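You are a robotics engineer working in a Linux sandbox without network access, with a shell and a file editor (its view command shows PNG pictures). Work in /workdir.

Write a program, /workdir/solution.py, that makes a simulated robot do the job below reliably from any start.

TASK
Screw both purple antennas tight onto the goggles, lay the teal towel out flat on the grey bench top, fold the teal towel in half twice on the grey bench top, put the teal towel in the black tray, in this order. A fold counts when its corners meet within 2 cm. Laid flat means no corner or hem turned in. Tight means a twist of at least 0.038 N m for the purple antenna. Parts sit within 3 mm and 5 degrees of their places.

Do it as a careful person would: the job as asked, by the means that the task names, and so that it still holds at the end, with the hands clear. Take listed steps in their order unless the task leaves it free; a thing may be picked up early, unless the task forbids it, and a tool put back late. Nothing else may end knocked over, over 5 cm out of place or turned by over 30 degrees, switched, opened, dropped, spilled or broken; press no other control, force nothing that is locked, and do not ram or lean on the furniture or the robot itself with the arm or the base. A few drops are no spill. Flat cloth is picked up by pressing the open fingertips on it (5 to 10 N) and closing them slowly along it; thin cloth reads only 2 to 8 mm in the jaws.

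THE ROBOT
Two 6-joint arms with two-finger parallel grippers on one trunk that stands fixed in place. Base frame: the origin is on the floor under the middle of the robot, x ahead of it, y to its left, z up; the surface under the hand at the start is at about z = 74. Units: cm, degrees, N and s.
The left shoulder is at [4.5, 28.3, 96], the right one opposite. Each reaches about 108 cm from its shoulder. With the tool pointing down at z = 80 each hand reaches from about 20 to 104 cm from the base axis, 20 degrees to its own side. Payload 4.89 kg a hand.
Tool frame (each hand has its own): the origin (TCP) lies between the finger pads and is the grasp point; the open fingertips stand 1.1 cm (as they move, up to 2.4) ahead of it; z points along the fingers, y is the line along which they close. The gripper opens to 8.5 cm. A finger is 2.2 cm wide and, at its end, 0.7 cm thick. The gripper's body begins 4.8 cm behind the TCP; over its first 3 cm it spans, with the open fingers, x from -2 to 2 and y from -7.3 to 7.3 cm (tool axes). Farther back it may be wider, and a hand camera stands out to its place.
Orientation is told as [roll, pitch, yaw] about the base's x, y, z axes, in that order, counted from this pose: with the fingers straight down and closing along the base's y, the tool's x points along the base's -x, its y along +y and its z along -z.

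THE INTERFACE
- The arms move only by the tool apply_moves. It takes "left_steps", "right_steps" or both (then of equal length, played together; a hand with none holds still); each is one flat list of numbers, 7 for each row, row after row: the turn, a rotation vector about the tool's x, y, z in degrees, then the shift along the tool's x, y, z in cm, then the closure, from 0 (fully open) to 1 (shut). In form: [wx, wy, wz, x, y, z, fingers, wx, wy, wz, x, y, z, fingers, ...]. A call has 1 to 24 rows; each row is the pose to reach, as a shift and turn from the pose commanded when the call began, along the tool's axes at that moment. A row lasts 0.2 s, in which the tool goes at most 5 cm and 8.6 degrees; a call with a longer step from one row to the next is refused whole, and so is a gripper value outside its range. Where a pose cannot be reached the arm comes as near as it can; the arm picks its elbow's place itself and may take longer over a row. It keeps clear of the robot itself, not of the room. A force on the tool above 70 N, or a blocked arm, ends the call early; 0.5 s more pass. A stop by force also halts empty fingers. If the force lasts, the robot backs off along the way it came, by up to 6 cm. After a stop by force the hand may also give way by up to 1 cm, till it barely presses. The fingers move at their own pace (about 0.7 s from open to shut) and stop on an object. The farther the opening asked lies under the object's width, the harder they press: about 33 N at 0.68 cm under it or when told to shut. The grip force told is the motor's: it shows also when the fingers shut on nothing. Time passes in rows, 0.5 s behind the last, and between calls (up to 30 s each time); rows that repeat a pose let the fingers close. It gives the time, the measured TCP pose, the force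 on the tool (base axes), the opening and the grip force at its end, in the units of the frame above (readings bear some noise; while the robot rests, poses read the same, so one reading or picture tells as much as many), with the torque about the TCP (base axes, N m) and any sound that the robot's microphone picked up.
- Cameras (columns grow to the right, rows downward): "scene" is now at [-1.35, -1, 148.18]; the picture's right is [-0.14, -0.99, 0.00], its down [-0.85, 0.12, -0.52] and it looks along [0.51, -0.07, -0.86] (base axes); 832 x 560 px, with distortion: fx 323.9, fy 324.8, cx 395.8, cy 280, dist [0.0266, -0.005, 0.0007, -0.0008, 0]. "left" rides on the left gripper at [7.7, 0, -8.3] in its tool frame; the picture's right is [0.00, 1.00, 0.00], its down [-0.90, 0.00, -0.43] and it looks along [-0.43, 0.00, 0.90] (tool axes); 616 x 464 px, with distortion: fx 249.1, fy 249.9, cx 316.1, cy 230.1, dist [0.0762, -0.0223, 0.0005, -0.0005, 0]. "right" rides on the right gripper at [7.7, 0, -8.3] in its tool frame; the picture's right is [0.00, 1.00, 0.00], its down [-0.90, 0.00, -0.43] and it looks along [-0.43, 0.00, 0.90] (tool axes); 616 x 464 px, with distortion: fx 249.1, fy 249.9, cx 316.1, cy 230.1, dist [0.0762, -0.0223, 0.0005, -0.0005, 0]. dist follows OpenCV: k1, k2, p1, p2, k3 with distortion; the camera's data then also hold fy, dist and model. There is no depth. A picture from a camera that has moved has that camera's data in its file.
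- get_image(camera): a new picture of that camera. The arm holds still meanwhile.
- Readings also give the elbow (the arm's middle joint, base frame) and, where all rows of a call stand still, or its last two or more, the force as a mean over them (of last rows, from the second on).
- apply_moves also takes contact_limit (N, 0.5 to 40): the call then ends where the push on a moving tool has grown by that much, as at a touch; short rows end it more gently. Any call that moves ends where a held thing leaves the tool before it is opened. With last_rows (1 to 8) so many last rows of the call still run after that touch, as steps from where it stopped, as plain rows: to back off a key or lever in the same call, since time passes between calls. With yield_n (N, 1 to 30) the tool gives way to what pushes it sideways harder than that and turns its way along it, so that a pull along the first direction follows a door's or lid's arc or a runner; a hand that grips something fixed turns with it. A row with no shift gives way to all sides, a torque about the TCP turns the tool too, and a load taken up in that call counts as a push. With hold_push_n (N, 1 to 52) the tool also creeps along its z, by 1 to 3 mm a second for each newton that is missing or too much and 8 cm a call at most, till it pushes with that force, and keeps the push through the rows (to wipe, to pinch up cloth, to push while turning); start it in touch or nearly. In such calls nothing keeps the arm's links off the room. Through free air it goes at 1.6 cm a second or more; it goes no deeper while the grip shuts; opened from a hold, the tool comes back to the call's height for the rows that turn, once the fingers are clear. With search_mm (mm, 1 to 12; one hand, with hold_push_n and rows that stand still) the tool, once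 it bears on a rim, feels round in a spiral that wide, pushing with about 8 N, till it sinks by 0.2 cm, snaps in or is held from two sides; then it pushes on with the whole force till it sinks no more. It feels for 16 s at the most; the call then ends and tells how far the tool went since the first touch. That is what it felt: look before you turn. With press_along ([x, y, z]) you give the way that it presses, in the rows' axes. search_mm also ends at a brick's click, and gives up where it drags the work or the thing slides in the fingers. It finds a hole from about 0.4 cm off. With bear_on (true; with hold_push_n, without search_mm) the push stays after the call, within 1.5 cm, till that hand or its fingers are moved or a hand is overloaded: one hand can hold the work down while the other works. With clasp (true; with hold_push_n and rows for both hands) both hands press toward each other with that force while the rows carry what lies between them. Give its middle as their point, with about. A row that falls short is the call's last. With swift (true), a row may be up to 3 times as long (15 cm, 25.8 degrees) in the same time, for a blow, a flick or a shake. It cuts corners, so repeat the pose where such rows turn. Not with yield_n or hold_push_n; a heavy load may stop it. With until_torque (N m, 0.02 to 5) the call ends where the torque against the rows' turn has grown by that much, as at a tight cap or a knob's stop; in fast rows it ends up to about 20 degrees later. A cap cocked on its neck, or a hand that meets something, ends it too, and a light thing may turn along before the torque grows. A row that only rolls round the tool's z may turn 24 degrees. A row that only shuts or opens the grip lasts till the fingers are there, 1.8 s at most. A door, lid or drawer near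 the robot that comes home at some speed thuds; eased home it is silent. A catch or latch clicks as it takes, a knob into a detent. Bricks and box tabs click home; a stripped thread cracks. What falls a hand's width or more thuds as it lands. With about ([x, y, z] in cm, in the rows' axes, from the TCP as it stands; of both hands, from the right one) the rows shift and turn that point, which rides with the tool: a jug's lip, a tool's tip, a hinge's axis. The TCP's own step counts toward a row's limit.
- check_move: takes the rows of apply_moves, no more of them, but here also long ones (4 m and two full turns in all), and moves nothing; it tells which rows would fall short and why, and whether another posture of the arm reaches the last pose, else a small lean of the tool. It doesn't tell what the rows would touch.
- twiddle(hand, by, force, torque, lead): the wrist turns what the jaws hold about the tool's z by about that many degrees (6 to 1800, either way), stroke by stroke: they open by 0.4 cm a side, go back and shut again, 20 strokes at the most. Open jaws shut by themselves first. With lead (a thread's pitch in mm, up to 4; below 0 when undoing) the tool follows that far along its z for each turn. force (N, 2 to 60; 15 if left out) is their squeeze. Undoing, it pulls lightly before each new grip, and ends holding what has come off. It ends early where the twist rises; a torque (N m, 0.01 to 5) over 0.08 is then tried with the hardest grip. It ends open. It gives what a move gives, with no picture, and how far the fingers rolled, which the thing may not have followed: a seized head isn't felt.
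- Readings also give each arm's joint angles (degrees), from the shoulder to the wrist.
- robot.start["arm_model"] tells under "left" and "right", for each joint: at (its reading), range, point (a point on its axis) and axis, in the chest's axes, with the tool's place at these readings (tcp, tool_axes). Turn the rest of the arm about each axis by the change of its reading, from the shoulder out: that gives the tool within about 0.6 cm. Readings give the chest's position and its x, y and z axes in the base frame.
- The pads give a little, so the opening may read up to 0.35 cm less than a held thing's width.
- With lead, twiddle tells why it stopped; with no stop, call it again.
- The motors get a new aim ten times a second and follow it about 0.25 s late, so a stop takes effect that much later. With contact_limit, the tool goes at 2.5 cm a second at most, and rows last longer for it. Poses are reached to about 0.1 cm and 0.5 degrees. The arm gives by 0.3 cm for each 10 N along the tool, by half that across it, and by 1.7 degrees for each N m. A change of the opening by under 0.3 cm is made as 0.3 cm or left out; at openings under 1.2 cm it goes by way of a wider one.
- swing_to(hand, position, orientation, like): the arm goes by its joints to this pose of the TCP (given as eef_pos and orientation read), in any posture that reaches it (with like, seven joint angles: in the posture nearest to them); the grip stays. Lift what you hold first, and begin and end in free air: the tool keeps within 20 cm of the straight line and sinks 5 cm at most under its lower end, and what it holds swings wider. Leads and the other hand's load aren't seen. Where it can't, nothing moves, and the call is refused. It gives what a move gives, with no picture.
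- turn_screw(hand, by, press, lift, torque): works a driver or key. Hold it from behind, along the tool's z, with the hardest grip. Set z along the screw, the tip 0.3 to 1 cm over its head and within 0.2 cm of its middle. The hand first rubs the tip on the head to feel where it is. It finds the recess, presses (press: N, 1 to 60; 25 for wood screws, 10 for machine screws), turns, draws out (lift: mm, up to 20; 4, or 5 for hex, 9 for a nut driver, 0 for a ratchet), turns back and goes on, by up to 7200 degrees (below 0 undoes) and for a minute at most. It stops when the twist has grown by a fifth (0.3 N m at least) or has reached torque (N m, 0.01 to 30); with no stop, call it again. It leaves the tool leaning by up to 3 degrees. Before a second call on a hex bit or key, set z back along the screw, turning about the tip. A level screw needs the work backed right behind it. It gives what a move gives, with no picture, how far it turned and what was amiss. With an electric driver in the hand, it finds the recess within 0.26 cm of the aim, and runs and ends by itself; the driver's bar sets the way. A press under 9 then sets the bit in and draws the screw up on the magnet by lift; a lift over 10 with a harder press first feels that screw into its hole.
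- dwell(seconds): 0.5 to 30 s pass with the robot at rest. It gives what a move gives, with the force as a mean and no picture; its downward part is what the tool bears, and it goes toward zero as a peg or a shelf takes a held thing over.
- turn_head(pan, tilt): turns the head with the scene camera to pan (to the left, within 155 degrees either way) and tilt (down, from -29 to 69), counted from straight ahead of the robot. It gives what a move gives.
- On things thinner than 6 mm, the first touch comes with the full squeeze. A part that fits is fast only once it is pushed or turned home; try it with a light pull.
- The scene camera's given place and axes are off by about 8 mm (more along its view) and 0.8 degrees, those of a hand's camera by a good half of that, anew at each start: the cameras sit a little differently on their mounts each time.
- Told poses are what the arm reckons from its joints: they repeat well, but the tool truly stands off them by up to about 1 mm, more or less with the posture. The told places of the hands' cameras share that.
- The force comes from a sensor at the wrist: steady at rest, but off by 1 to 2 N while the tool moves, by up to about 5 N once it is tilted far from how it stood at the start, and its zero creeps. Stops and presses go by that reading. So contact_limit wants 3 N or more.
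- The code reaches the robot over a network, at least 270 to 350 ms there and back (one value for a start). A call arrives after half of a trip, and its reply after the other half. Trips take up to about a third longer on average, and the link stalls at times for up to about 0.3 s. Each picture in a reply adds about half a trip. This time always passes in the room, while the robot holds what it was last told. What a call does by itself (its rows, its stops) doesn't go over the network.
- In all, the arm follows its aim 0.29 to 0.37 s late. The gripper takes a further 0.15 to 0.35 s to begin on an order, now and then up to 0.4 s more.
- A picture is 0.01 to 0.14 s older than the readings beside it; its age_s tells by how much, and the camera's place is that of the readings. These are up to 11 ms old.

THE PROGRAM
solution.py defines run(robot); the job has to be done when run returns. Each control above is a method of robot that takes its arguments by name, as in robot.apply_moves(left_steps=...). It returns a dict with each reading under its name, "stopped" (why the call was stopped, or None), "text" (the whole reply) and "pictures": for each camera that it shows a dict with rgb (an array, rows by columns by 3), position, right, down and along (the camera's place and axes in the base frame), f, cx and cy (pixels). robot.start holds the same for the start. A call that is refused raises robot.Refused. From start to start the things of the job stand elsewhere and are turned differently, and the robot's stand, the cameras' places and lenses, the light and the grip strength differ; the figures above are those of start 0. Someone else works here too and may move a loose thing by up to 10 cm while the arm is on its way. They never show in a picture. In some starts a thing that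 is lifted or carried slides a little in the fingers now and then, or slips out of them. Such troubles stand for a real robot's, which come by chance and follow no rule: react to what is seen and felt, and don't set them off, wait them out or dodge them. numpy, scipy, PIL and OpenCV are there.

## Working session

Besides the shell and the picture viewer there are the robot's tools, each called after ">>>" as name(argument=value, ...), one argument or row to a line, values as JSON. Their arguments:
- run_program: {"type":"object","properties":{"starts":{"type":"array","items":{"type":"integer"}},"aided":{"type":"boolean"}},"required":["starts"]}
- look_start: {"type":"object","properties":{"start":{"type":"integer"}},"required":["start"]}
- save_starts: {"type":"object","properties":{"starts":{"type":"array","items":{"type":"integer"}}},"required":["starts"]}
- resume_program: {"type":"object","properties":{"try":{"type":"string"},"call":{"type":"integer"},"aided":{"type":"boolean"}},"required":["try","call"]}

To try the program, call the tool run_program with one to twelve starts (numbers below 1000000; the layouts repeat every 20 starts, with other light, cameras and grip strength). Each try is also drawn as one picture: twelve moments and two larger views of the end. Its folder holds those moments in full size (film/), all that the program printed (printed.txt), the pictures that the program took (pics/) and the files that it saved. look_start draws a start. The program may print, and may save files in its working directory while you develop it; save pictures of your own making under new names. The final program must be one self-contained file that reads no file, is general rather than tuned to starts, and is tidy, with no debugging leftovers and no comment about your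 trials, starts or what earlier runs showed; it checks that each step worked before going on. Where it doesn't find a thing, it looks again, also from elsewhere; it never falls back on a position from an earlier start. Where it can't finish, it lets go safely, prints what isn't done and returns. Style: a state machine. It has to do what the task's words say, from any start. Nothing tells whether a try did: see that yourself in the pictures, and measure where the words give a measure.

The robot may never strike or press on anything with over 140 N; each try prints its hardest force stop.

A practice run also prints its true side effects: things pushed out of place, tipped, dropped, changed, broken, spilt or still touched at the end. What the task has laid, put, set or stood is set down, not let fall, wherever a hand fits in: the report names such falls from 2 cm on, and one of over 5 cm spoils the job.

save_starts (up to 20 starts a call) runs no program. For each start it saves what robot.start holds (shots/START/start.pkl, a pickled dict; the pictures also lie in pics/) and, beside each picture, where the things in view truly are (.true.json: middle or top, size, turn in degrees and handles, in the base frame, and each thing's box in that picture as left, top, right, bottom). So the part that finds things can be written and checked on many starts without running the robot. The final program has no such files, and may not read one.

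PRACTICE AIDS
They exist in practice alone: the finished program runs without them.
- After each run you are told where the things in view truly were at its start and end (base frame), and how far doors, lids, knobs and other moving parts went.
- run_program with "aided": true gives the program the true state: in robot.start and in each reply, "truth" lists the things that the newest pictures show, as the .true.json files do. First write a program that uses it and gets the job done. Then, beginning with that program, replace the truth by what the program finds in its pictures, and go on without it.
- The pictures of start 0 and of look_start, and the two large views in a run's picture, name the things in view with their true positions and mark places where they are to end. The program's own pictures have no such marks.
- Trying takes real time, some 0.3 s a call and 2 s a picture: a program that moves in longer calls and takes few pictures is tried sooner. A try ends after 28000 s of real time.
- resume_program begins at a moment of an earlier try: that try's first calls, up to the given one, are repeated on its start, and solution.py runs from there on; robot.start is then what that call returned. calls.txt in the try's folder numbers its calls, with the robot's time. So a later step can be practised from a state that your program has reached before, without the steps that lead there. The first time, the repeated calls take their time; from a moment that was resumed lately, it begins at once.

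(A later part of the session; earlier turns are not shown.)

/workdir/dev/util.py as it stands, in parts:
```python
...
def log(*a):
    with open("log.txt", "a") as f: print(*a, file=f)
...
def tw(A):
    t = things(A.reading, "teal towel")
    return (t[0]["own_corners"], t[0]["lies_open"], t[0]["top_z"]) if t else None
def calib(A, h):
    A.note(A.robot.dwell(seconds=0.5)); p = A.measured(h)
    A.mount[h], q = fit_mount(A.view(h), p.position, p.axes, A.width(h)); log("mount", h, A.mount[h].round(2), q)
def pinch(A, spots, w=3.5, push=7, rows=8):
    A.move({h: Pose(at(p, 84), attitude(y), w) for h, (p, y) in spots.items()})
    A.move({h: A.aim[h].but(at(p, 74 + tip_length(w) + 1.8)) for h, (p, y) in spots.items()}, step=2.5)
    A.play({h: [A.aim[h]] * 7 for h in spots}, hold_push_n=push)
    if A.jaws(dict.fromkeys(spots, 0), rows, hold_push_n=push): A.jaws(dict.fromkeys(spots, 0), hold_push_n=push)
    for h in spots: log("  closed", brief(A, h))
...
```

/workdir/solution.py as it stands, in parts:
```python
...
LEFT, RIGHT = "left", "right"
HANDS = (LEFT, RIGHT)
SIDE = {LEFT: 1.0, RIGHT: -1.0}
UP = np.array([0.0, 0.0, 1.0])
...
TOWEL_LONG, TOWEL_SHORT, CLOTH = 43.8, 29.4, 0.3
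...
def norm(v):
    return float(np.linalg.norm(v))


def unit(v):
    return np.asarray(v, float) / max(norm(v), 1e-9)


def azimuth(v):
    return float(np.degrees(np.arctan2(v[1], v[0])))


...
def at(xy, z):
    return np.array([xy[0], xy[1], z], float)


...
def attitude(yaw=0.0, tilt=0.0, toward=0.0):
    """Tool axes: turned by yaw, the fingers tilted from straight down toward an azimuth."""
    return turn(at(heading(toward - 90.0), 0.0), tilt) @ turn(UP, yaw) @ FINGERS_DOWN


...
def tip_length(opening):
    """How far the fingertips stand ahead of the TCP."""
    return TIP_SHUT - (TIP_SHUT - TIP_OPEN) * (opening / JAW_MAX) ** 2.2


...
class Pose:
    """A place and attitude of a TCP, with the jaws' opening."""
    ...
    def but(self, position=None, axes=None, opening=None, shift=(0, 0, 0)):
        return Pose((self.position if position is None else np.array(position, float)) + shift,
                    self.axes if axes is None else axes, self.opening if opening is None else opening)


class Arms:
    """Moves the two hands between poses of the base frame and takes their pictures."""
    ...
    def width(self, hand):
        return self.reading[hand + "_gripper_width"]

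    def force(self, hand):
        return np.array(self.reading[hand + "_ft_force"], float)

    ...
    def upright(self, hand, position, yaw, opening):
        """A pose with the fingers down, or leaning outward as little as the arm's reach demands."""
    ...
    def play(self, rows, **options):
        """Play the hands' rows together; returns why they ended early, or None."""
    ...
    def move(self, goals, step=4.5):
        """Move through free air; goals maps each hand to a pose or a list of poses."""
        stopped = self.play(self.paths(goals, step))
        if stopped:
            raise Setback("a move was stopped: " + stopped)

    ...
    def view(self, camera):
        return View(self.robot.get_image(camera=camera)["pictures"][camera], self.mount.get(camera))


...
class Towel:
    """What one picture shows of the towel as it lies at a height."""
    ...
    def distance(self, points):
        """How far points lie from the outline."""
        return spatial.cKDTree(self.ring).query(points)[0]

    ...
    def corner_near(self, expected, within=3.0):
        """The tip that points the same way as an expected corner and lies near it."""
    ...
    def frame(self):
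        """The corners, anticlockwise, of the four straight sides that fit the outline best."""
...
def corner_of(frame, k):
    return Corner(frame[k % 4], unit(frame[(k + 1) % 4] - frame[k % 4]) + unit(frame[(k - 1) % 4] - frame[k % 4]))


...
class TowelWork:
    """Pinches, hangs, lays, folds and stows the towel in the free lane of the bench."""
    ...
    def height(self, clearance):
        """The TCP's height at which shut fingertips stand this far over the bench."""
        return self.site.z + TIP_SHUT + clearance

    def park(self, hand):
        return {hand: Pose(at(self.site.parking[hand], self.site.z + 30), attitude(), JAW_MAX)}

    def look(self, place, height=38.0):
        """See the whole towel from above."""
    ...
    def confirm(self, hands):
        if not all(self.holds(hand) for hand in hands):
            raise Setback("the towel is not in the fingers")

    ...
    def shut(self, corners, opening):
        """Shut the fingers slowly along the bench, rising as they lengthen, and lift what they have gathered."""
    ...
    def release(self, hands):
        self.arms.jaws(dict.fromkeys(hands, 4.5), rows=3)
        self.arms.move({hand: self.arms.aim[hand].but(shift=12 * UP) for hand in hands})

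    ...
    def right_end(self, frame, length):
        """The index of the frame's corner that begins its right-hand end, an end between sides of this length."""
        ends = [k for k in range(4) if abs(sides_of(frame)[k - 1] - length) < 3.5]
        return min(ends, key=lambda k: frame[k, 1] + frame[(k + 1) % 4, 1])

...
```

```bash
cd /workdir; cat src/g_towel.py
```

```text
# ---------------------------------------------------------------- handling the towel

class TowelWork:
    """Pinches, hangs, lays, folds and stows the towel in the free lane of the bench."""

    def __init__(self, arms, site):
        self.arms, self.site = arms, site
        self.span, self.yaws = 0.0, {}

    def height(self, clearance):
        """The TCP's height at which shut fingertips stand this far over the bench."""
        return self.site.z + TIP_SHUT + clearance

    def park(self, hand):
        return {hand: Pose(at(self.site.parking[hand], self.site.z + 30), attitude(), JAW_MAX)}

    def look(self, place, height=38.0):
        """See the whole towel from above."""
        for _ in range(3):
            above = self.arms.upright(LEFT, at(place - (3.0, 0.0), self.site.z + height), 0.0, JAW_MAX)
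            self.arms.move({LEFT: above, **self.park(RIGHT)})
            towel = Towel(self.arms.view(LEFT), self.site.z + CLOTH)
            if towel.whole and norm(towel.middle - place) < 12.0:
                break
            place = towel.middle
        log("LOOK", towel.middle.round(1), tw(self.arms))  # dev
        return towel

    def holds(self, hand):
        return self.arms.aim[hand].opening < 0.1 < self.arms.width(hand)

    def confirm(self, hands):
        if not all(self.holds(hand) for hand in hands):
            raise Setback("the towel is not in the fingers")

    def pinch(self, corners, yaws, layers, bite, trust=False):
        """Look at each corner from close by, press the open fingers down beside it and shut them."""
        arms, opening = self.arms, min(2 * bite + 3.8, JAW_MAX)

        def poses(z):
            return {hand: Pose(at(corner.tip + (bite if corner.angle > 75 else max(bite, SHARP)) * corner.inward, z), attitude(yaws[hand]), opening)
                    for hand, corner in corners.items()}

        arms.move({hand: arms.upright(hand, pose.position, yaws[hand], opening)
                   for hand, pose in poses(self.site.z + 13).items()})
        corners = corners if trust and arms.view(LEFT) else {hand: Towel(arms.view(hand), self.site.z + layers * CLOTH).corner_near(corner)
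                   for hand, corner in corners.items()}
        floor = self.site.z + tip_length(opening)
        free = {hand: arms.force(hand)[2] for hand in corners}
        arms.move({hand: [high, low] for (hand, high), low
                   in zip(poses(floor + 5).items(), poses(floor + layers * CLOTH).values())}, step=3.0)
        for _ in range(4):
            arms.play({hand: [arms.aim[hand]] * 4 for hand in corners}, hold_push_n=7)
            log("  pressed", ["%.2f %.1f" % (arms.aim[h].position[2] - floor, arms.force(h)[2] - free[h]) for h in corners], arms.reading["t"])  # dev
            if all(arms.force(hand)[2] - free[hand] > 3.0 for hand in corners):
                break
        self.shut(corners, opening)
        for h, c in corners.items(): d = min(np.array(tw(arms)[0]) - arms.aim[h].position, key=norm); log("PQ", h, layers, bite, "ang %.0f w %.2f along %.1f lat %.1f z %.1f" % (c.angle, arms.width(h), d[:2] @ c.inward, np.cross(c.inward, d[:2]), d[2]))  # dev
        log("PINCH", [(h, c.tip.round(1), arms.width(h)) for h, c in corners.items()], "t", arms.reading["t"], tw(arms))  # dev
        self.confirm(corners)
        return corners

    def shut(self, corners, opening):
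        """Shut the fingers slowly along the bench, rising as they lengthen, and lift what they have gathered."""
        arms, hands = self.arms, list(corners)
        pressed = {hand: arms.aim[hand].but(shift=-tip_length(opening) * UP) for hand in hands}
        for _ in range(4):
            widths = [*np.arange(max(map(arms.width, hands)) - 0.45, 1.2, -0.45), *[0.0] * 5]
            rolls = [0.1 * (-1) ** k for k in range(len(widths) - 1)] + [0.0]
            if not arms.play({hand: [pose.but(shift=tip_length(before) * UP, opening=width, axes=turn(UP, roll) @ pose.axes)
                                     for before, width, roll in zip([opening] + widths, widths, rolls)]
                              for hand, pose in pressed.items()}):
                break
        log("  shut", ["%.2f %.1f" % (arms.measured(h).position[2] - 76.4, arms.force(h)[2]) for h in hands], arms.reading["t"])  # dev
        for _ in range(3):
            if not arms.play({hand: [arms.aim[hand].but(shift=rise * UP, opening=0.0) for rise in (1.0, 2.5)]
                              for hand in hands}):
                break
        arms.note(arms.reading, hands)

    def release(self, hands):
        self.arms.jaws(dict.fromkeys(hands, 4.5), rows=3)
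        self.arms.move({hand: self.arms.aim[hand].but(shift=12 * UP) for hand in hands})

    def link_hands(self, span):
        """From now on both hands keep this span and turn with the line between them."""
        line = self.line()[1]
        self.span, self.yaws = span, {hand: self.arms.yaw(hand) - line for hand in HANDS}

    def line(self):
        """The middle between the hands, the azimuth from the right to the left one, and their span."""
        left, right = (self.arms.aim[hand].position for hand in HANDS)
        return (left + right) / 2, azimuth(left - right), norm((left - right)[:2])

    def tauten(self, length, stride=0.5):
        """Part the hands until the hem between them is just straight."""
        arms, pulls = self.arms, []
        middle, line, span = self.line()
        for self.span in np.arange(min(span, length - 0.5) - 0.2, length + 0.3, stride):
            self.carry([(middle[:2], middle[2] - self.height(0.0), line)])
            pulls.append((arms.force(RIGHT) - arms.force(LEFT))[:2] @ heading(line) / 2)
            if pulls[-1] > min(pulls) + 1.0:
                self.span -= 0.4
                break
        log("TAUT", "%.1f -> %.1f" % (span, self.span), np.round(pulls, 1), [arms.width(h) for h in HANDS])  # dev

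    def carry(self, stations, step=3.5):
        """Lead the linked hands through stations: their middle (x, y), their clearance, their line's azimuth."""
        middle, line, _ = self.line()
        last, goals = np.append(middle, line), {hand: [] for hand in HANDS}
        for place, clearance, line in stations:
            station = np.array([*place, self.height(clearance), last[3] + wrap(line - last[3])])
            for q in np.linspace(last, station, 2 + int(abs(station[3] - last[3]) / 15))[1:]:
                for hand in HANDS:
                    position = q[:3] + at(SIDE[hand] * self.span / 2 * heading(q[3]), 0.0)
                    goals[hand].append(self.arms.upright(hand, position, q[3] + self.yaws[hand], 0.0))
            last = station
        self.arms.move(goals, step)
        self.confirm(HANDS)

    def take_edge(self, corners, layers, bite, later_middle):
        """Pinch two corners that will hang side by side, the right hand's on the right."""
        turning = wrap(90.0 - azimuth(corners[LEFT].tip - corners[RIGHT].tip))
        half = norm(corners[LEFT].tip - corners[RIGHT].tip) / 2
        yaws = {}
        for hand, corner in corners.items():
            later = later_middle + (0.0, SIDE[hand] * half)
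            yaws[hand] = azimuth(corner.inward)
            if abs(self.arms.wrist_turn(hand, later, yaws[hand] + turning)) > 110:
                yaws[hand] = self.arms.easier_yaw(hand, corner.tip, yaws[hand], later, turning)
        self.pinch(corners, yaws, layers, bite)
        self.link_hands(self.line()[2])

    # Spreading.

    def free_corner(self, towel):
        """The most corner-like tip of a heap that the left hand can take without touching anything else."""
        def merit(corner):
            return min(self.site.clearance(corner.tip), 12.0) - abs(corner.angle - 85.0) / 15.0

        corners = [corner for corner in towel.corners()
                   if self.arms.reaches(LEFT, at(corner.tip, self.height(3.0))) and self.site.clearance(corner.tip) > 5.0]
        if not corners:
            raise Setback("no corner of the towel can be reached")
        return max(corners, key=merit)

    def draw_out(self, corner, bite):
        """Hang the towel from a corner and lay it along the lane; the far end is a corner. Returns that end."""
        arms, site = self.arms, self.site
        start, lane = np.array([site.near + 2.0, site.right - 3.0]), 68.0
        way = heading(lane)
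        turning = wrap(lane + 180.0 - azimuth(corner.inward))
        yaw = arms.easier_yaw(LEFT, corner.tip, azimuth(corner.inward), start + 30 * way, turning)
        corner = self.pinch({LEFT: corner}, {LEFT: yaw}, 2, bite)[LEFT]
        yaw_laid = yaw + turning
        arms.move({LEFT: [arms.upright(LEFT, at(corner.tip + (0.0, 4.0), self.height(24.0)), yaw, 0.0),
                          arms.upright(LEFT, at(start + 6 * way, self.height(50.0)), yaw_laid, 0.0),
                          arms.upright(LEFT, at(start, self.height(56.0)), yaw_laid, 0.0)]})
        self.confirm([LEFT])
        log(" hang", start, tw(arms))  # dev
        arms.move({LEFT: [arms.upright(LEFT, at(start + run * way, self.height(clearance)), yaw_laid, 0.0)
                          for run, clearance in ((16.0, 49.0), (32.0, 37.0), (62.0, 7.0), (68.0, 2.0))]}, step=4.0)
        self.confirm([LEFT])
        arms.move({RIGHT: arms.upright(RIGHT, at(start + 18 * way, site.z + 24.0), lane, JAW_MAX)})
        towel, held = Towel(arms.view(RIGHT), site.z + CLOTH), arms.aim[LEFT].position[:2]
        tail = max(towel.corners(), key=lambda c: norm(c.tip - held), default=None)
        if tail is None:
            raise Setback("the towel's far end is not in view")
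        log("TAIL", tail.tip.round(1), "%.0f %.0f len %.1f" % (tail.angle, azimuth(tail.inward), norm(tail.tip - held)), tw(arms))  # dev
        return tail, norm(tail.tip - held)

    def lay_diagonal(self, tail):
        """With one corner in the left hand, take the opposite one and lay the towel out between them."""
        arms, site = self.arms, self.site
        self.pinch({RIGHT: tail}, {RIGHT: azimuth(tail.inward)}, 1, bite=0.8)
        self.link_hands(self.line()[2])
        end = np.array([site.near + 1.0, site.right])
        line = next((line for line in range(90, 55, -5)
                     if arms.reaches(RIGHT, at(end + (TOWEL_SHORT + 1) * heading(line - 56), self.height(2.0)))), 60)
        middle, back = end + 25 * heading(line), heading(line - 90)
        self.carry([(middle + 16 * back, 27.0, line), (middle + 32 * back, 25.0, line)], step=4.5)
        self.tauten(np.hypot(TOWEL_LONG, TOWEL_SHORT) - 1.5, 1.2)
        self.carry([(middle + run * back, clearance, line) for run, clearance in ((25, 19), (6, 4), (0, 0.7))])
        self.release(HANDS)

    def lay_flat(self, first, second):
        """Hang the towel from the corners of a long hem and draw it onto the bench."""
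        site = self.site
        outward = first.tip[1] < second.tip[1]
        corners = {RIGHT: first, LEFT: second} if outward else {LEFT: first, RIGHT: second}
        way = np.array([1.0 if outward else -1.0, 0.0])
        end = np.array([site.near, site.right]) + (TOWEL_SHORT if outward else 1.0, TOWEL_LONG / 2)
        start = end - (TOWEL_SHORT + 9) * way
        self.take_edge(corners, 1, BITE, start)
        middle, line, _ = self.line()
        self.carry([(middle[:2], 12.0, line), (start + 8 * way, TOWEL_SHORT + 6, 90), (start, TOWEL_SHORT + 2, 90)], step=4.5)
        self.tauten(TOWEL_LONG)
        self.carry([(start + 12 * way, TOWEL_SHORT - 4, 90), (end - 5 * way, 4.0, 90), (end, 0.5, 90)], step=3.0)
        log("LAID", [self.arms.measured(h).position for h in HANDS], tw(self.arms))  # dev
        self.release(HANDS)

    # Folding and stowing.

    def right_end(self, frame, length):
        """The index of the frame's corner that begins its right-hand end, an end between sides of this length."""
        ends = [k for k in range(4) if abs(sides_of(frame)[k - 1] - length) < 3.5]
        return min(ends, key=lambda k: frame[k, 1] + frame[(k + 1) % 4, 1])

    def fold_once(self, frame):
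        """Hang the towel from a short hem, lay half of it down and the other half back on it."""
        arms, site = self.arms, self.site
        k = self.right_end(frame, TOWEL_LONG)
        start = np.array([max(site.front - 0.5, 29.0), max(site.right - 3.0, 1.0) + TOWEL_SHORT / 2])
        ahead = np.array([1.0, 0.0])
        self.take_edge({LEFT: corner_of(frame, k), RIGHT: corner_of(frame, k + 1)}, 1, BITE, start)
        middle, line, _ = self.line()
        self.carry([(middle[:2] + 3 * heading(line - 90), 14.0, line)], step=4.5)
        self.yaws = {hand: yaw - SIDE[hand] * TOE for hand, yaw in self.yaws.items()}
        self.carry([(start + 6 * ahead, TOWEL_LONG + 4, 90), (start, TOWEL_LONG + 2, 90)], step=4.5)
        self.tauten(TOWEL_SHORT)
        log(" hang", start, tw(arms))  # dev
        self.carry([(start + run * ahead, clearance, 90)
                    for run, clearance in ((6, TOWEL_LONG - 6), (28, 23), (42, 17), (24, 12), (18, 8.5))])
        tips = {}
        for hand in HANDS:
            expected = Corner(start + (9.0, SIDE[hand] * TOWEL_SHORT / 2), (1.0, -SIDE[hand]))
            tips[hand] = Towel(arms.view(hand), site.z + CLOTH).corner_near(expected, within=9.0).tip
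        log("UNDER", tips, tw(arms))  # dev
        line = azimuth(tips[LEFT] - tips[RIGHT])
        end, back = tips[LEFT] + (DELTA - self.span / 2) * heading(line), heading(line - 90)
        self.carry([(end + 4 * back, 5.0, line), (end + 1.0 * back, 2.1, line), (end - 0.2 * back, 0.6, line)], step=1.5)
        log("PLACED", [arms.measured(h).position for h in HANDS], tw(arms))  # dev
        self.release(HANDS)

    def fold_again(self, frame):
        """Bring the right-hand end of the folded towel over onto its left-hand end; returns the open corner."""
        arms, site = self.arms, self.site
        k = self.right_end(frame, TOWEL_SHORT)
        corners = {LEFT: corner_of(frame, k), RIGHT: corner_of(frame, k + 1)}
        if MODE == 0: del corners[RIGHT]
        yaws = {hand: azimuth(corner.inward) for hand, corner in corners.items()}
        corners[LEFT].tip = corners[LEFT].tip
        self.pinch(corners, yaws, 2, 1.0)
        first = {hand: arms.aim[hand].position[:2] for hand in corners}
        way, across = unit(frame[k - 1] - frame[k] + frame[(k + 2) % 4] - frame[(k + 1) % 4]), unit(frame[(k + 1) % 4] - frame[k])

        def arc(stations):
            arms.move({hand: [arms.upright(hand, at(first[hand] + shift + (extra * way + (0.2 + extra ** 2 / 38) * across) * (hand == LEFT) - 0.2 * across * (hand == RIGHT), self.height(clearance)), yaws[hand], 0.0)
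                              for shift, clearance, extra in stations] for hand in corners}, step=2.5)
            self.confirm(corners)

        arc([(2 * way, 5.5, 0), (6 * way, 10.0, 0), (11 * way, 12.5, 0), (16 * way, 11.5, 0)])
        tip = Towel(arms.view(LEFT), site.z + 2 * CLOTH).corner_near(corner_of(frame, k - 1)).tip
        log("UNDER2", tip, tw(arms))  # dev
        def report(name): c = np.array(tw(arms)[0]); log(name, " ".join("%s(%.1f %.1f %.1f)" % (n, (c[i, :2] - tip) @ way, (c[i, :2] - tip) @ across, c[i, 2] - 74) for n, i in zip("CDBA", order)))
        c = np.array(tw(arms)[0]); order = np.argsort(c[:, 2])[[0, 1, 3, 2]]
        end = tip - 7.0 * way + 0.7 * across - first[LEFT] + (MODE == 2) * 2.0 * across
        arc([(end - 2.5 * way, 8.5, 4.0), (end, 3.5, 6.0)])
        log("PLACED2", [arms.measured(h).position for h in HANDS], tw(arms))  # dev
        self.release(corners)
        arms.move({LEFT: Pose(at(tip + 5 * way + 2 * across, site.z + 16), attitude(azimuth(across - way)), 5.0), **self.park(RIGHT)})
        arms.view(LEFT); report("OVER")
        c = np.array(tw(arms)[0]); B, A = c[order[2], :2], c[order[3], :2]
        corner = Corner(A, across - way)
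        self.pinch({LEFT: corner}, {LEFT: azimuth(corner.inward)}, 2, 0.8, trust=True); report("GRIP")
        held = arms.aim[LEFT]
        end = tip - 0.3 * way + 0.4 * across
        arms.move({LEFT: [held.but(at(end + run * way, self.height(clearance))) for run, clearance in ((2, 5.5), (-4, 8.5), (-1.2, 3.5), (0, 1.7))]}, step=2.0)
        report("SET"); self.release([LEFT]); report("FOLD2")
        self.order = order
        return tip

    def stow(self, frame, open_corner):
        """Carry the folded towel by the corner where its four corners meet and draw it into the tray."""
        arms, site = self.arms, self.site
        k = int(np.argmin(np.linalg.norm(frame - open_corner, axis=1)))
        corner, diagonal = corner_of(frame, k), frame[(k + 2) % 4] - frame[k]
        long_side = max((frame[(k + 1) % 4] - frame[k], frame[k - 1] - frame[k]), key=norm)
        turning = wrap(site.tray_heading + 180.0 - azimuth(long_side))
        trail = heading(azimuth(diagonal) + turning)
        bite, length = SBITE, norm(diagonal)
        end = site.tray - (length / 2 - 1.2) * trail
        yaw = arms.easier_yaw(RIGHT, corner.tip, azimuth(corner.inward), end, turning)
        arms.move(self.park(LEFT))
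        self.pinch({RIGHT: corner}, {RIGHT: yaw}, 4, bite)
        here, start = arms.aim[RIGHT].position[:2], end + (length - 4) * trail

        def pose(place, clearance, angle):
            return arms.upright(RIGHT, at(place, self.height(clearance)), angle, 0.0)

        arms.move({RIGHT: [pose(here + 0.3 * diagonal, 0.6 * length, yaw), pose(here + 0.5 * diagonal, length + 12, yaw),
                           pose(start, length + 12, yaw + turning), pose(start, length + 1, yaw + turning)]}, step=3.5)
        self.confirm([RIGHT])
        arms.view("scene")  # dev
        log(" hang", tw(arms))  # dev
        arms.move({RIGHT: [pose(start - 6 * trail, length - 6, yaw + turning), pose(end + 3 * trail, 4.5, yaw + turning),
                           pose(end, 1.0, yaw + turning)]}, step=2.5)
        def report(name): c = np.array(tw(arms)[0]); log(name, " ".join("%s(%.1f %.1f %.1f)" % (n, (c[i, :2] - end) @ trail, np.cross(trail, c[i, :2] - end), c[i, 2] - 74) for n, i in zip("CDBA", self.order)), "max %.1f" % spatial.distance.pdist(c[:, :2]).max())
        report("STOWED"); self.release([RIGHT]); report("FREE")
        arms.move({RIGHT: [pose(end + 2.2 * trail, 8, yaw + turning), pose(end + 2.2 * trail, 4.5, yaw + turning)]})
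        arms.play({RIGHT: [pose(end + 2.2 * trail, z, yaw + turning) for z in np.arange(4.2, 1.6, -0.3)]}, contact_limit=3)
        arms.move({RIGHT: pose(end + 2.2 * trail, 9, yaw + turning)}); report("PATTED")
```

```bash
cd /workdir; ls runs | tail -30 | tr '\n' ' '; for s in 7 8 19; do echo "== 016 $s"; grep -E "^(FOLD2|STOWED|FREE|PATTED|END|OVER|STATE 2|PQ right 4)" runs/016_start$s/log.txt | cut -c1-200; done; for d in runs/018_start*; do echo "== $d"; grep -E "^(variant|FOLD2|STOWED|FREE|PATTED|OVER|SETBACK)" $d/log.txt | cut -c1-130; done; cat dev/e15.py
```

```text
013_start7 013_start8 013_start9 014_start8 015_start8 016_start0 016_start1 016_start12 016_start14 016_start17 016_start19 016_start2 016_start4 016_start6 016_start7 016_start8 016_start9 017_start8 018_start0 018_start1 018_start12 018_start14 018_start17 018_start19 018_start2 018_start4 018_start6 018_start7 018_start8 018_start9 == 016 7
FOLD2 way [-0.04  1.  ] [(np.float64(-0.9), np.float64(-0.6), np.float64(74.3)), (np.float64(-0.3), np.float64(-0.1), np.float64(74.9)), (np.float64(2.1), np.float64(0.8), np.float64(75.1)), (np.float
STATE 2 t 214 sides [22.9 16.3 22.6 15.9] misfit 0.8 creased 0.0 area 364 []
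PQ right 4 1.6 ang 90 w 0.68 along -0.3 lat 0.0 z -0.1 follow 0.4
STOWED t 247.3 [59.03, -54.28, 77.47] [-0.1, 0.1, -46.2] F [-0.6, -0.3, 6.1] w 0.47 gf 23.7  ([[59.3, -54.7, 75.6], [59.0, -54.1, 76.1], [59.0, -54.1, 75.3], [57.5, -53.8, 77.9]], 0.21, 79.3)
END ([[58.8, -55.8, 75.9], [58.9, -54.1, 76.0], [59.0, -54.0, 75.1], [57.4, -54.1, 77.7]], 0.21, 79.3)
== 016 8
FOLD2 way [-0.01  1.  ] [(np.float64(-0.8), np.float64(-0.4), np.float64(74.3)), (np.float64(-0.4), np.float64(-0.1), np.float64(74.9)), (np.float64(0.6), np.float64(1.0), np.float64(76.3)), (np.float
STATE 2 t 215 sides [16.6 22.5 15.2 21.6] misfit 0.7 creased 21.5 area 348 []
PQ right 4 1.6 ang 90 w 0.80 along -1.8 lat 0.2 z -0.5 follow 0.4
STOWED t 248.7 [58.53, -48.79, 77.51] [-0.2, 0.0, 133.5] F [-0.3, 0.7, 2.8] w 0.65 gf 16.6  ([[59.3, -49.8, 76.7], [59.2, -49.2, 75.9], [59.4, -49.7, 75.1], [58.8, -46.7, 78.9]], 0.22, 79.3)
END ([[59.1, -50.6, 76.0], [59.4, -49.1, 75.4], [59.0, -49.6, 74.7], [58.8, -46.7, 78.4]], 0.24, 79.3)
== 016 19
FOLD2 way [0.01 1.  ] [(np.float64(-1.1), np.float64(-0.2), np.float64(74.3)), (np.float64(-1.0), np.float64(-0.6), np.float64(75.0)), (np.float64(-3.0), np.float64(1.1), np.float64(76.3)), (np.float6
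STATE 2 t 212 sides [16.2 21.4 15.5 22.5] misfit 0.7 creased 1.7 area 344 []
PQ right 4 1.6 ang 90 w 0.85 along -0.9 lat 0.2 z -0.7 follow 0.0
STOWED t 246.7 [68.45, -43.86, 77.67] [0.1, 0.0, 135.0] F [-0.6, 0.7, 0.6] w 0.65 gf 8.8  ([[68.7, -44.2, 77.7], [69.0, -44.5, 76.2], [69.0, -44.4, 75.4], [69.9, -40.1, 76.3]], 0.21, 79.0)
END ([[69.4, -44.6, 76.7], [70.7, -43.0, 75.1], [69.3, -43.8, 74.7], [70.3, -39.7, 76.7]], 0.22, 78.9)
== runs/018_start0
variant 8 mode 0 toe 20 37.0 7.590941156007315
SETBACK a move was stopped: stopped in row 9 (right hand): the held thing left the tool; the commanded pose is now the measured on
SETBACK the towel is not in the fingers t 77.9 [52.5, 24.97, 80.91] [0.0, 0.0, -105.8] F [0.1, -0.1, -1.0] w 0.00 gf 26.9  t 77.9 
== runs/018_start1
variant 5 mode 1 toe 35 37.0 -16.605238887635778
SETBACK a corner of the towel is not where it was t 146.7 [67.01, 23.18, 87.05] [-0.2, 0.3, 39.2] F [-0.2, 0.1, -0.3] w 5.04 gf 0.
SETBACK a corner of the towel is not where it was t 160.8 [67.02, 23.18, 87.03] [-0.2, -0.1, 39.1] F [0.2, 0.3, 0.1] w 5.04 gf 0.2
== runs/018_start12
variant 10 mode 2 toe 20 37.0 9.014808320835758
SETBACK the towel is not in the fingers t 116.5 [40.34, 52.61, 78.76] [0.0, 0.0, -49.2] F [-0.2, 0.1, 0.1] w 0.00 gf 28.0  t 116.5
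OVER C(-0.5 0.1 0.3) D(-17.6 14.3 0.3) B(7.1 4.5 0.3) A(-0.3 -0.3 0.9)
FOLD2 C(2.8 0.9 0.3) D(-17.1 12.7 0.4) B(5.6 0.4 0.3) A(-0.1 -0.7 0.7)
STOWED C(26.3 -16.6 0.3) D(25.8 -3.3 0.5) B(-1.9 0.0 2.0) A(22.0 -8.4 5.9) max 32.7
FREE C(26.3 -16.6 0.3) D(25.7 -3.5 0.3) B(-1.2 2.9 2.0) A(21.1 -8.0 5.8) max 33.7
PATTED C(26.3 -16.6 0.3) D(25.7 -3.5 0.3) B(-1.2 2.9 1.2) A(21.1 -8.0 5.8) max 33.7
== runs/018_start14
variant 1 mode 1 toe 20 44.2 -9.088335145481544
OVER C(-1.9 -0.1 0.3) D(0.0 0.0 0.7) B(4.5 3.6 0.8) A(4.3 1.4 0.8)
FOLD2 C(-1.8 -0.1 0.3) D(-0.1 0.1 0.4) B(0.7 -1.4 1.1) A(0.5 -1.5 0.4)
STOWED C(9.6 -7.6 0.9) D(0.4 0.1 2.6) B(-2.4 0.7 4.4) A(-1.9 0.2 2.3) max 14.6
FREE C(9.6 -7.6 0.7) D(0.3 -1.4 0.7) B(-2.3 -2.2 1.3) A(-2.1 -1.9 0.7) max 13.1
PATTED C(9.6 -7.6 0.7) D(0.2 -1.3 0.7) B(-2.4 -2.1 1.3) A(-2.1 -1.9 0.7) max 13.2
== runs/018_start17
variant 2 mode 2 toe 20 37.0 -8.517119191866037
OVER C(-0.8 -0.1 0.3) D(-0.4 -0.3 0.9) B(6.8 6.0 1.2) A(3.3 6.4 1.1)
FOLD2 C(-2.1 -1.3 0.3) D(-1.7 -1.6 0.8) B(3.9 -2.0 0.5) A(1.6 -2.1 2.5)
STOWED C(17.4 -1.3 0.7) D(15.9 3.4 0.7) B(-1.2 0.1 2.0) A(0.3 -0.2 4.5) max 18.6
FREE C(17.3 -1.4 0.6) D(15.8 3.4 0.7) B(-1.0 0.2 1.0) A(0.8 -1.4 1.7) max 18.4
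PATTED C(17.3 -1.4 0.6) D(15.8 3.4 0.7) B(-1.0 0.2 1.0) A(0.8 -1.4 1.7) max 18.4
== runs/018_start19
variant 10 mode 2 toe 20 44.2 11.882746604620156
OVER C(-1.0 -0.1 0.3) D(-0.4 -0.3 0.9) B(7.2 4.8 0.8) A(4.7 5.0 1.4)
FOLD2 C(-1.1 -0.1 0.3) D(-0.3 -0.3 0.8) B(5.6 0.9 0.3) A(1.9 -0.6 1.7)
SETBACK a move was stopped: the arm fell short t 250.2 [42.0, 49.96, 104.05] [0.2, 0.2, -0.3] F [0.0, -0.9, 0.7] w 8.53 gf 0.0  t 
== runs/018_start2
variant 4 mode 0 toe 35 39.2 6.253764637518636
== runs/018_start4
variant 4 mode 0 toe 35 39.2 -4.718827479165407
OVER C(-2.1 1.4 0.3) D(-0.9 -0.5 1.7) B(3.9 1.0 2.2) A(3.5 1.1 0.6)
FOLD2 C(-2.0 1.4 0.2) D(0.1 0.3 1.3) B(3.9 0.6 1.4) A(3.8 1.3 0.5)
STOWED C(21.5 -9.9 0.7) D(15.1 -5.8 0.7) B(-1.6 0.4 2.6) A(-1.3 0.3 1.0) max 25.2
FREE C(21.0 -10.1 0.7) D(14.5 -6.2 0.7) B(-2.7 -0.4 4.0) A(-1.8 0.3 1.2) max 25.6
PATTED C(21.0 -10.1 0.7) D(14.5 -6.2 0.7) B(-2.4 -0.1 3.1) A(-1.6 0.9 1.2) max 25.5
== runs/018_start6
variant 3 mode 1 toe 20 37.0 2.750383780047578
== runs/018_start7
variant 11 mode 1 toe 20 37.0 1.8080408421142327
OVER C(-0.8 -0.3 0.3) D(-0.2 -0.2 0.8) B(6.2 3.6 1.0) A(3.0 3.4 1.9)
FOLD2 C(-0.5 -0.0 0.3) D(0.5 0.6 0.4) B(7.0 4.6 0.3) A(3.4 0.9 1.0)
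STOWED C(21.2 -8.5 1.9) D(17.4 0.1 0.7) B(-1.1 0.2 1.4) A(-1.0 -0.4 0.5) max 23.9
FREE C(20.9 -8.7 1.7) D(17.3 -0.0 0.7) B(-1.4 1.4 0.7) A(-0.9 -2.5 0.7) max 24.4
PATTED C(20.9 -8.7 1.7) D(17.3 -0.0 0.7) B(-1.4 1.4 0.7) A(-0.8 -2.6 0.7) max 24.4
== runs/018_start8
variant 7 mode 1 toe 35 37.0 4.198977323974869
OVER C(-0.5 0.4 0.3) D(-0.3 -0.1 0.9) B(6.0 3.3 0.8) A(3.3 2.6 2.5)
FOLD2 C(0.2 0.9 0.3) D(0.4 0.4 0.9) B(2.9 -0.4 0.8) A(1.4 -0.2 3.7)
STOWED C(39.4 -8.4 0.5) D(13.6 -0.1 1.1) B(-1.4 0.2 2.0) A(19.8 -11.5 0.9) max 41.7
FREE C(39.4 -8.4 0.5) D(13.6 -0.1 1.1) B(-0.4 -5.3 2.7) A(19.8 -11.5 1.0) max 39.9
PATTED C(39.4 -8.4 0.5) D(13.6 -0.1 1.1) B(-0.4 -5.3 2.7) A(19.8 -11.5 1.0) max 39.9
== runs/018_start9
variant 9 mode 1 toe 20 37.0 5.0230019402929065
SETBACK the towel is not in the fingers t 120.2 [40.24, 48.02, 81.26] [0.1, 0.0, -49.3] F [-0.2, -0.2, -0.4] w 0.00 gf 28.5  t 120
OVER C(-1.2 -0.7 0.3) D(-0.5 -0.6 0.8) B(6.7 3.2 0.9) A(3.8 2.6 2.0)
FOLD2 C(-1.0 -0.4 0.3) D(-0.2 -0.2 0.7) B(1.9 0.2 0.6) A(1.6 0.4 3.8)
STOWED C(7.3 -9.7 1.5) D(0.0 -0.4 0.8) B(-1.6 0.0 1.5) A(-0.1 -0.2 5.7) max 13.2
FREE C(7.3 -9.7 1.6) D(0.7 -0.7 0.7) B(-1.6 0.3 0.7) A(-1.6 -0.0 3.0) max 13.4
PATTED C(7.3 -9.7 1.5) D(0.7 -1.0 0.7) B(-1.6 0.3 0.7) A(-1.8 -0.4 1.8) max 13.4
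BITE, SHARP, SBITE, FOLLOW = 0.6, 0.9, 1.6, 0.0
class S: z = 74.0; parking = {LEFT: (42, 50), RIGHT: (45, -30)}; near = 37; right = 4.2
def run(robot):
    A = Arms(robot); W = TowelWork(A, S); calib(A, LEFT); calib(A, RIGHT)
    f = Towel(A.view(LEFT), 74.6).frame(); k = W.right_end(f, TOWEL_SHORT); width = sides_of(f)[k]
    start = np.array([34.0, 15.0]); ahead = np.array([1.0, 0]); length = TOWEL_SHORT
    W.take_edge({LEFT: corner_of(f, k), RIGHT: corner_of(f, k + 1)}, 2, 0.8, start)
    middle, line, _ = W.line()
    W.carry([(middle[:2] + 3 * heading(line - 90), 14.0, line), (start + 6 * ahead, length + 4, 90), (start, length + 2, 90)], step=4.5)
    W.tauten(width)
    c = np.array(tw(A)[0]); lo = np.argsort(c[:, 2]); inner, outer = lo[0], lo[1]; log("top", c[lo[2:]].tolist())
    def shear():
        c = np.array(tw(A)[0]); return "%s at %s" % ((c[outer] - c[inner]).round(1).tolist(), (c[inner] - at(start, 74.3)).round(1).tolist())
    def go(path, rl=0.0):
        A.move({h: [Pose(at(start + (x, SIDE[h] * W.span / 2), 74 + z + 0.8) + 1.6 * -attitude(0, lean * (1 if h == LEFT else rl), 180)[:, 2], attitude(90 + W.yaws[h], lean * (1 if h == LEFT else rl), 180), 0) for x, z, lean in path] for h in HANDS}, step=3.0)
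        return shear()
    for lean, land in ((75, [(10, 25), (21, 14), (23, 11)]), (75, [(10, 25), (22, 13), (30, 9)]), (50, [(10, 25), (21, 14), (23, 11)]), (90, [(10, 25), (21, 14), (23, 11)]), (75, [(4, 23), (12, 16), (18, 12)]), (75, [(16, 26), (24, 17), (26, 11)])):
        try:
            h = go([(8, 24, lean / 2), (0, 32, lean)]); a = go([(x, z, lean) for x, z in land])
            b = np.array(tw(A)[0])[inner][0] - start[0]
            m = go([(b + 14, 11.5, lean)]); e = go([(b + 8, 8.5, lean / 2), (b + 3, 4, 0)])
            log("DRAPE", lean, land[-1], "hang", h, "laid", a, "mid", m, "end", e)
        except Setback as e: log("SETBACK", lean, e)
```

```bash
cd /workdir; ls runs/016_start7/pics | tail -12 | tr '\n' ' '; cat dev/crop.py dev/mont.py; ls runs/013_start8/pics | tail -12 | tr '\n' ' '; sed -n 80,90p runs/013_start8/calls.txt | cut -c1-150
```

```text
116_right.json 116_right.png 123_left.json 123_left.png 129_left.json 129_left.png 132_right.json 132_right.png 141_scene.json 141_scene.png 146_right.json 146_right.png import cv2,numpy as np,sys,os
# crop.py out cols size files... : crops round the teal blob
out,cols,sz=sys.argv[1],int(sys.argv[2]),int(sys.argv[3]); ims=[]
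for f in sys.argv[4:]:
    im=cv2.imread(f); b,g,r=[im[...,k].astype(int) for k in range(3)]; m=(g-r>30)&(b-r>25)
    if m.sum()>100:
        ys,xs=np.nonzero(m); x0,x1,y0,y1=*np.percentile(xs,[.2,99.8]),*np.percentile(ys,[.2,99.8]); h=int(max(x1-x0,y1-y0)/2+12)
        im=cv2.getRectSubPix(im,(2*h,2*h),((x0+x1)/2,(y0+y1)/2))
    im=cv2.resize(im,(sz,sz),interpolation=cv2.INTER_CUBIC)
    cv2.putText(im,(f.split("_start")[-1].split("/")[0]+":" if "_start" in f else "")+os.path.basename(f)[:-4],(3,14),0,0.5,(0,255,255),1); ims.append(im)
while len(ims)%cols: ims.append(ims[0]*0)
cv2.imwrite(out,np.vstack([np.hstack(ims[i:i+cols]) for i in range(0,len(ims),cols)]))
import cv2,glob,numpy as np,sys,os
# usage: mont.py out cols scale files...
out,cols,sc=sys.argv[1],int(sys.argv[2]),float(sys.argv[3])
ims=[]
for f in sys.argv[4:]:
    im=cv2.imread(f); im=cv2.resize(im,(int(616*sc),int(464*sc)),interpolation=cv2.INTER_AREA)
    cv2.putText(im,(f.split("_start")[-1].split("/")[0]+":" if "_start" in f else "")+os.path.basename(f)[:-4],(3,14),0,0.5,(0,255,255),1); ims.append(im)
while len(ims)%cols: ims.append(ims[0]*0)
cv2.imwrite(out,np.vstack([np.hstack(ims[i:i+cols]) for i in range(0,len(ims),cols)]))
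157_right.json 157_right.png 163_left.json 163_left.png 165_left.json 165_left.png 169_right.json 169_right.png 177_scene.json 177_scene.png 182_right.json 182_right.png 80 176.1 s get_image
81 176.7 s get_image
82 179.5 s apply_moves
83 181.9 s apply_moves
84 183.5 s apply_moves
85 186.3 s apply_moves
86 186.6 s get_image
87 191.5 s apply_moves
88 191.8 s get_image
89 192.3 s get_image
90 194.5 s apply_moves
```

```bash
cd /workdir; ls runs/016_start7/pics/*.png | tail -9 | tr '\n' ' '; python3 dev/crop.py v/a.png 4 380 $(ls runs/016_start7/pics/*.png | tail -8)
```

```text
runs/016_start7/pics/106_right.png runs/016_start7/pics/112_left.png runs/016_start7/pics/115_left.png runs/016_start7/pics/116_right.png runs/016_start7/pics/123_left.png runs/016_start7/pics/129_left.png runs/016_start7/pics/132_right.png runs/016_start7/pics/141_scene.png runs/016_start7/pics/146_right.png 
```

View /workdir/v/a.png

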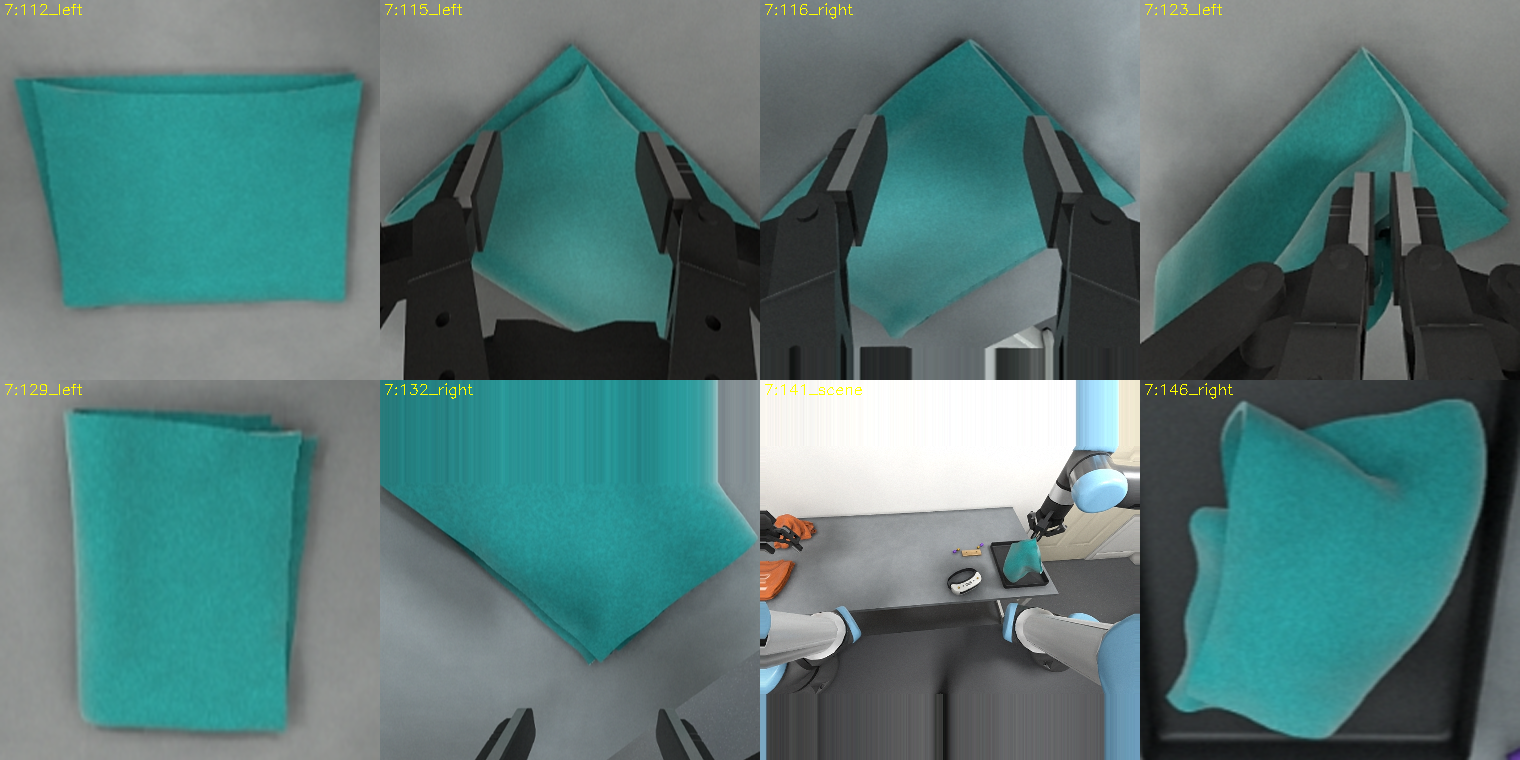

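```bash
cd /workdir; cat > dev/f2.py <<'EOF'
def corners_now(A): return np.array(tw(A)[0])
class Rep:
    def __init__(s, A, origin, way, across):
        c = corners_now(A); s.A, s.o, s.w, s.a = A, origin, way, across
        u = (c[:, :2] - origin) @ way; i = np.argsort(-u); lo = sorted(i[:2], key=lambda k: c[k, 2]); hi = sorted(i[2:], key=lambda k: -c[k, 2])
        s.order = [lo[0], lo[1], hi[0], hi[1]]
    def __call__(s, name):
        c = corners_now(s.A); log(name, " ".join("%s(%.1f %.1f %.1f)" % (n, (c[i, :2] - s.o) @ s.w, (c[i, :2] - s.o) @ s.a, c[i, 2] - 74) for n, i in zip("CDBA", s.order)), "max %.1f" % spatial.distance.pdist(c[:, :2]).max(), tw(s.A)[1:], "F %.1f" % norm(s.A.force(LEFT)))
def twist_fold(W, frame, twist, slack, back, low, length=TOWEL_SHORT, hands=HANDS, bite=1.0):
    arms, site = W.arms, W.site
    k = W.right_end(frame, length)
    corners = {h: c for h, c in ((LEFT, corner_of(frame, k)), (RIGHT, corner_of(frame, k + 1))) if h in hands}
    yaws = {hand: azimuth(corner.inward) for hand, corner in corners.items()}
    way, across = unit(frame[k - 1] - frame[k] + frame[(k + 2) % 4] - frame[(k + 1) % 4]), unit(frame[(k + 1) % 4] - frame[k])
    rep = Rep(arms, frame[k - 1], way, across); rep("START")
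    W.pinch(corners, yaws, 2, bite); rep("GRIP")
    first = {hand: arms.aim[hand].position[:2] for hand in corners}
    sense = np.sign(np.cross(way, across)); q = length / TOWEL_SHORT
    def arc(stations):
        arms.move({hand: [arms.upright(hand, at(first[hand] + shift - (hand == RIGHT) * slack * min(1, 2 * part) * across, W.height(clearance)), yaws[hand] + SIDE[hand] * sense * twist * part, 0.0)
                          for shift, clearance, part in stations] for hand in corners}, step=2.5)
        W.confirm(corners)
    arc([(2 * q * way, 5.5 * q, 0.1), (6 * q * way, 10.0 * q, 0.3), (11 * q * way, 12.5 * q, 0.5), (16 * q * way, 11.5 * q, 0.7), ((length - 9) * way, 9.0, 1.0)])
    tip = Towel(arms.view(LEFT), site.z + 2 * CLOTH).corner_near(corner_of(frame, k - 1)).tip; rep("MID")
    end = tip - back * way + 0.7 * across - first[LEFT]
    arc([(end - 2.5 * way, low + 3.5, 1), (end, low, 1)]); arms.view(LEFT); rep("SET")
    W.release(corners); rep("FOLD2"); arms.view(LEFT)
    return rep
def wide_pinch(W, hand, place, yaw, opening=8.5, layers=4, push=7):
    arms = W.arms; floor = W.site.z + tip_length(opening); free = arms.force(hand)[2]
    arms.move({hand: [Pose(at(place, z), attitude(yaw), opening) for z in (floor + 12, floor + 6, floor + 2.5)]}, step=3.0)
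    for _ in range(5):
        arms.play({hand: [arms.aim[hand]] * 4}, hold_push_n=push)
        if arms.force(hand)[2] - free > 3: break
    log("  pressed %.2f %.1f" % (arms.aim[hand].position[2] - floor, arms.force(hand)[2] - free))
    W.shut([hand], opening); log("  width", arms.width(hand))
def spread_out(W, hand, floor_z, opening=8.5, sink=0.6):
    arms = W.arms; p = arms.aim[hand]
    ws = np.arange(1.3, opening + 0.01, 0.6)
    arms.play({hand: [p.but(at(p.position, floor_z + sink + tip_length(b)), opening=w) for b, w in zip([0, 0] + list(ws), list(ws) + [opening] * 2)]})
    log("  spread F", arms.force(hand)); arms.move({hand: arms.aim[hand].but(shift=14 * UP)})
EOF
cat > dev/e17.py <<'EOF'
BITE, SHARP = 0.6, 0.9
class S: z = 74.0; parking = {LEFT: (42, 50), RIGHT: (45, -30)}; near = 37; right = 4.2
def run(robot):
    A = Arms(robot); W = TowelWork(A, S); calib(A, LEFT); calib(A, RIGHT)
    f = Towel(A.view(LEFT), 74.6).frame()
    rep = twist_fold(W, f, 90, 3.0, 1.5, 1.6)
    t = W.look(f.mean(axis=0)); g = t.frame(); mid = g.mean(axis=0)
    A.move(W.park(LEFT)); p = mid - 3 * rep.a
    wide_pinch(W, RIGHT, p, azimuth(rep.a)); rep("WIDE"); A.view(RIGHT)
    h = A.aim[RIGHT]
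    A.move({RIGHT: [h.but(at(p + 2 * rep.a, 86)), h.but(at(p + 8 * rep.a, 98))], LEFT: Pose(at(p + (-2, 36), 96), attitude(-90, 40, -90), 8.5)}); rep("HANG"); A.view(LEFT); A.view("scene")
    A.move({RIGHT: [h.but(at(p + 10 * rep.a, 91)), h.but(at(p + 2 * rep.a, 81)), h.but(at(p, 77.6))]}, step=2.5); rep("DOWN"); A.view(LEFT)
    spread_out(W, RIGHT, 74.0); rep("FREE"); W.look(mid)
EOF
cat > dev/build.sh <<'EOF'
#!/bin/bash
# build.sh experiment.py... : library + dev helpers + experiment
cd /workdir; cat src/[a-y]_*.py dev/util.py $(for f in "$@"; do echo dev/$f; done) > solution.py; python3 -m py_compile solution.py; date
EOF
dev/build.sh f2.py e17.py
```

```text
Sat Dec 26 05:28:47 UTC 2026
```

>>> resume_program(
  try="013_start8",
  call=86,
  aided=true,
)

```text
start 8: the program crashed; ended at 224 s after 18 calls; force stops 0; side effects: pit towel is still touched; picture: runs/019_start8/film.png
truly, at the start (base frame, cm): video goggles middle [43.9, -14.4, 76.6], turned 91.0 degrees; purple antenna middle [68.0, -19.1, 74.8], turned -11.0 degrees; purple antenna middle [59.5, -23.6, 75.4], turned 4.0 degrees; teal towel middle [51.7, 3.7, 76.6], its own corners [[50.4, 6.2, 74.3], [44.9, -5.7, 74.4], [57.4, -6.0, 78.8], [44.0, 16.4, 74.3]], 24% lying open; grey bench top top [64.9, 26.0, 74.0], turned -90.0 degrees; black tray top [48.9, -41.8, 74.4], turned -90.0 degrees; black tray middle [48.9, -41.8, 75.7], turned -90.0 degrees; antenna holder middle [60.7, -17.4, 74.9], turned -88.0 degrees
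truly, at the end (base frame, cm): video goggles middle [43.9, -14.4, 76.6], turned 91.0 degrees; teal towel middle [56.5, 26.5, 76.0], its own corners [[46.8, 29.1, 80.3], [45.4, 33.4, 75.1], [45.0, 33.6, 74.3], [56.6, 20.4, 77.5]], 24% lying open; grey bench top top [64.9, 26.0, 74.0], turned -90.0 degrees; black tray top [48.9, -41.8, 74.4], turned -90.0 degrees
Traceback (most recent call last):
  File "solution.py", line 875, in run
    rep = twist_fold(W, f, 90, 3.0, 1.5, 1.6)
  File "solution.py", line 854, in twist_fold
    arc([(end - 2.5 * way, low + 3.5, 1), (end, low, 1)]); arms.view(LEFT); rep("SET")
    ~~~^^^^^^^^^^^^^^^^^^^^^^^^^^^^^^^^^^^^^^^^^^^^^^^^^^
  File "solution.py", line 848, in arc
    arms.move({hand: [arms.upright(hand, at(first[hand] + shift - (hand == RIGHT) * slack * min(1, 2 * part) * across, W.height(clearance)), yaws[hand] + SIDE[hand] * sense * twist * part, 0.0)
    ~~~~~~~~~^^^^^^^^^^^^^^^^^^^^^^^^^^^^^^^^^^^^^^^^^^^^^^^^^^^^^^^^^^^^^^^^^^^^^^^^^^^^^^^^^^^^^^^^^^^^^^^^^^^^^^^^^^^^^^^^^^^^^^^^^^^^^^^^^^^^^^^^^^^^^^^^^^^^^^^^^^^^^^^^^^^^^^^^^^^^^^^^^^^^
  File "solution.py", line 351, in move
    raise Setback("a move was stopped: " + stopped)
<run_path>.Setback: a move was stopped: the arm fell short
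```

```bash
cd /workdir; d=$(ls -d runs/* | tail -1); echo $d; grep -vE "^(LOOK|PINCH|mount)" $d/log.txt | cut -c1-220; python3 dev/crop.py v/a.png 4 380 $(ls $d/pics/*.png | tail -8)
```

```text
runs/019_start8
START C(0.2 0.2 0.3) D(-0.0 0.6 1.1) B(-28.5 0.9 0.9) A(-29.4 0.7 0.3) max 29.6 (0.52, 75.5) F 0.3
  pressed ['0.04 9.6', '0.10 7.3'] 202.4
  shut ['0.01 10.2', '0.05 8.4'] 206.5
PQ left 2 1.0 ang 90 w 0.40 along 0.1 lat 0.1 z -1.8
PQ right 2 1.0 ang 90 w 0.47 along 14.4 lat 13.8 z -1.9
GRIP C(0.2 0.2 0.3) D(-0.0 0.6 1.0) B(-28.4 1.4 2.7) A(-28.7 1.2 2.4) max 28.9 (0.49, 78.1) F 0.8
MID C(0.2 0.2 0.3) D(-0.0 0.6 1.1) B(-8.3 1.7 10.1) A(-15.6 11.5 3.0) max 19.2 (0.26, 84.9) F 25.7
STOP the arm fell short t: 224.2 | left_eef_pos: [46.65, 29.5, 81.84] | left_orientation: [1.1, -0.7, -43.5] | left_ft_force: [24.4, 3.5, 1.1] | left_torque: [0.12, -0.28, 0.35] | left_gripper_width: 0.6 | left_grasp_for
```

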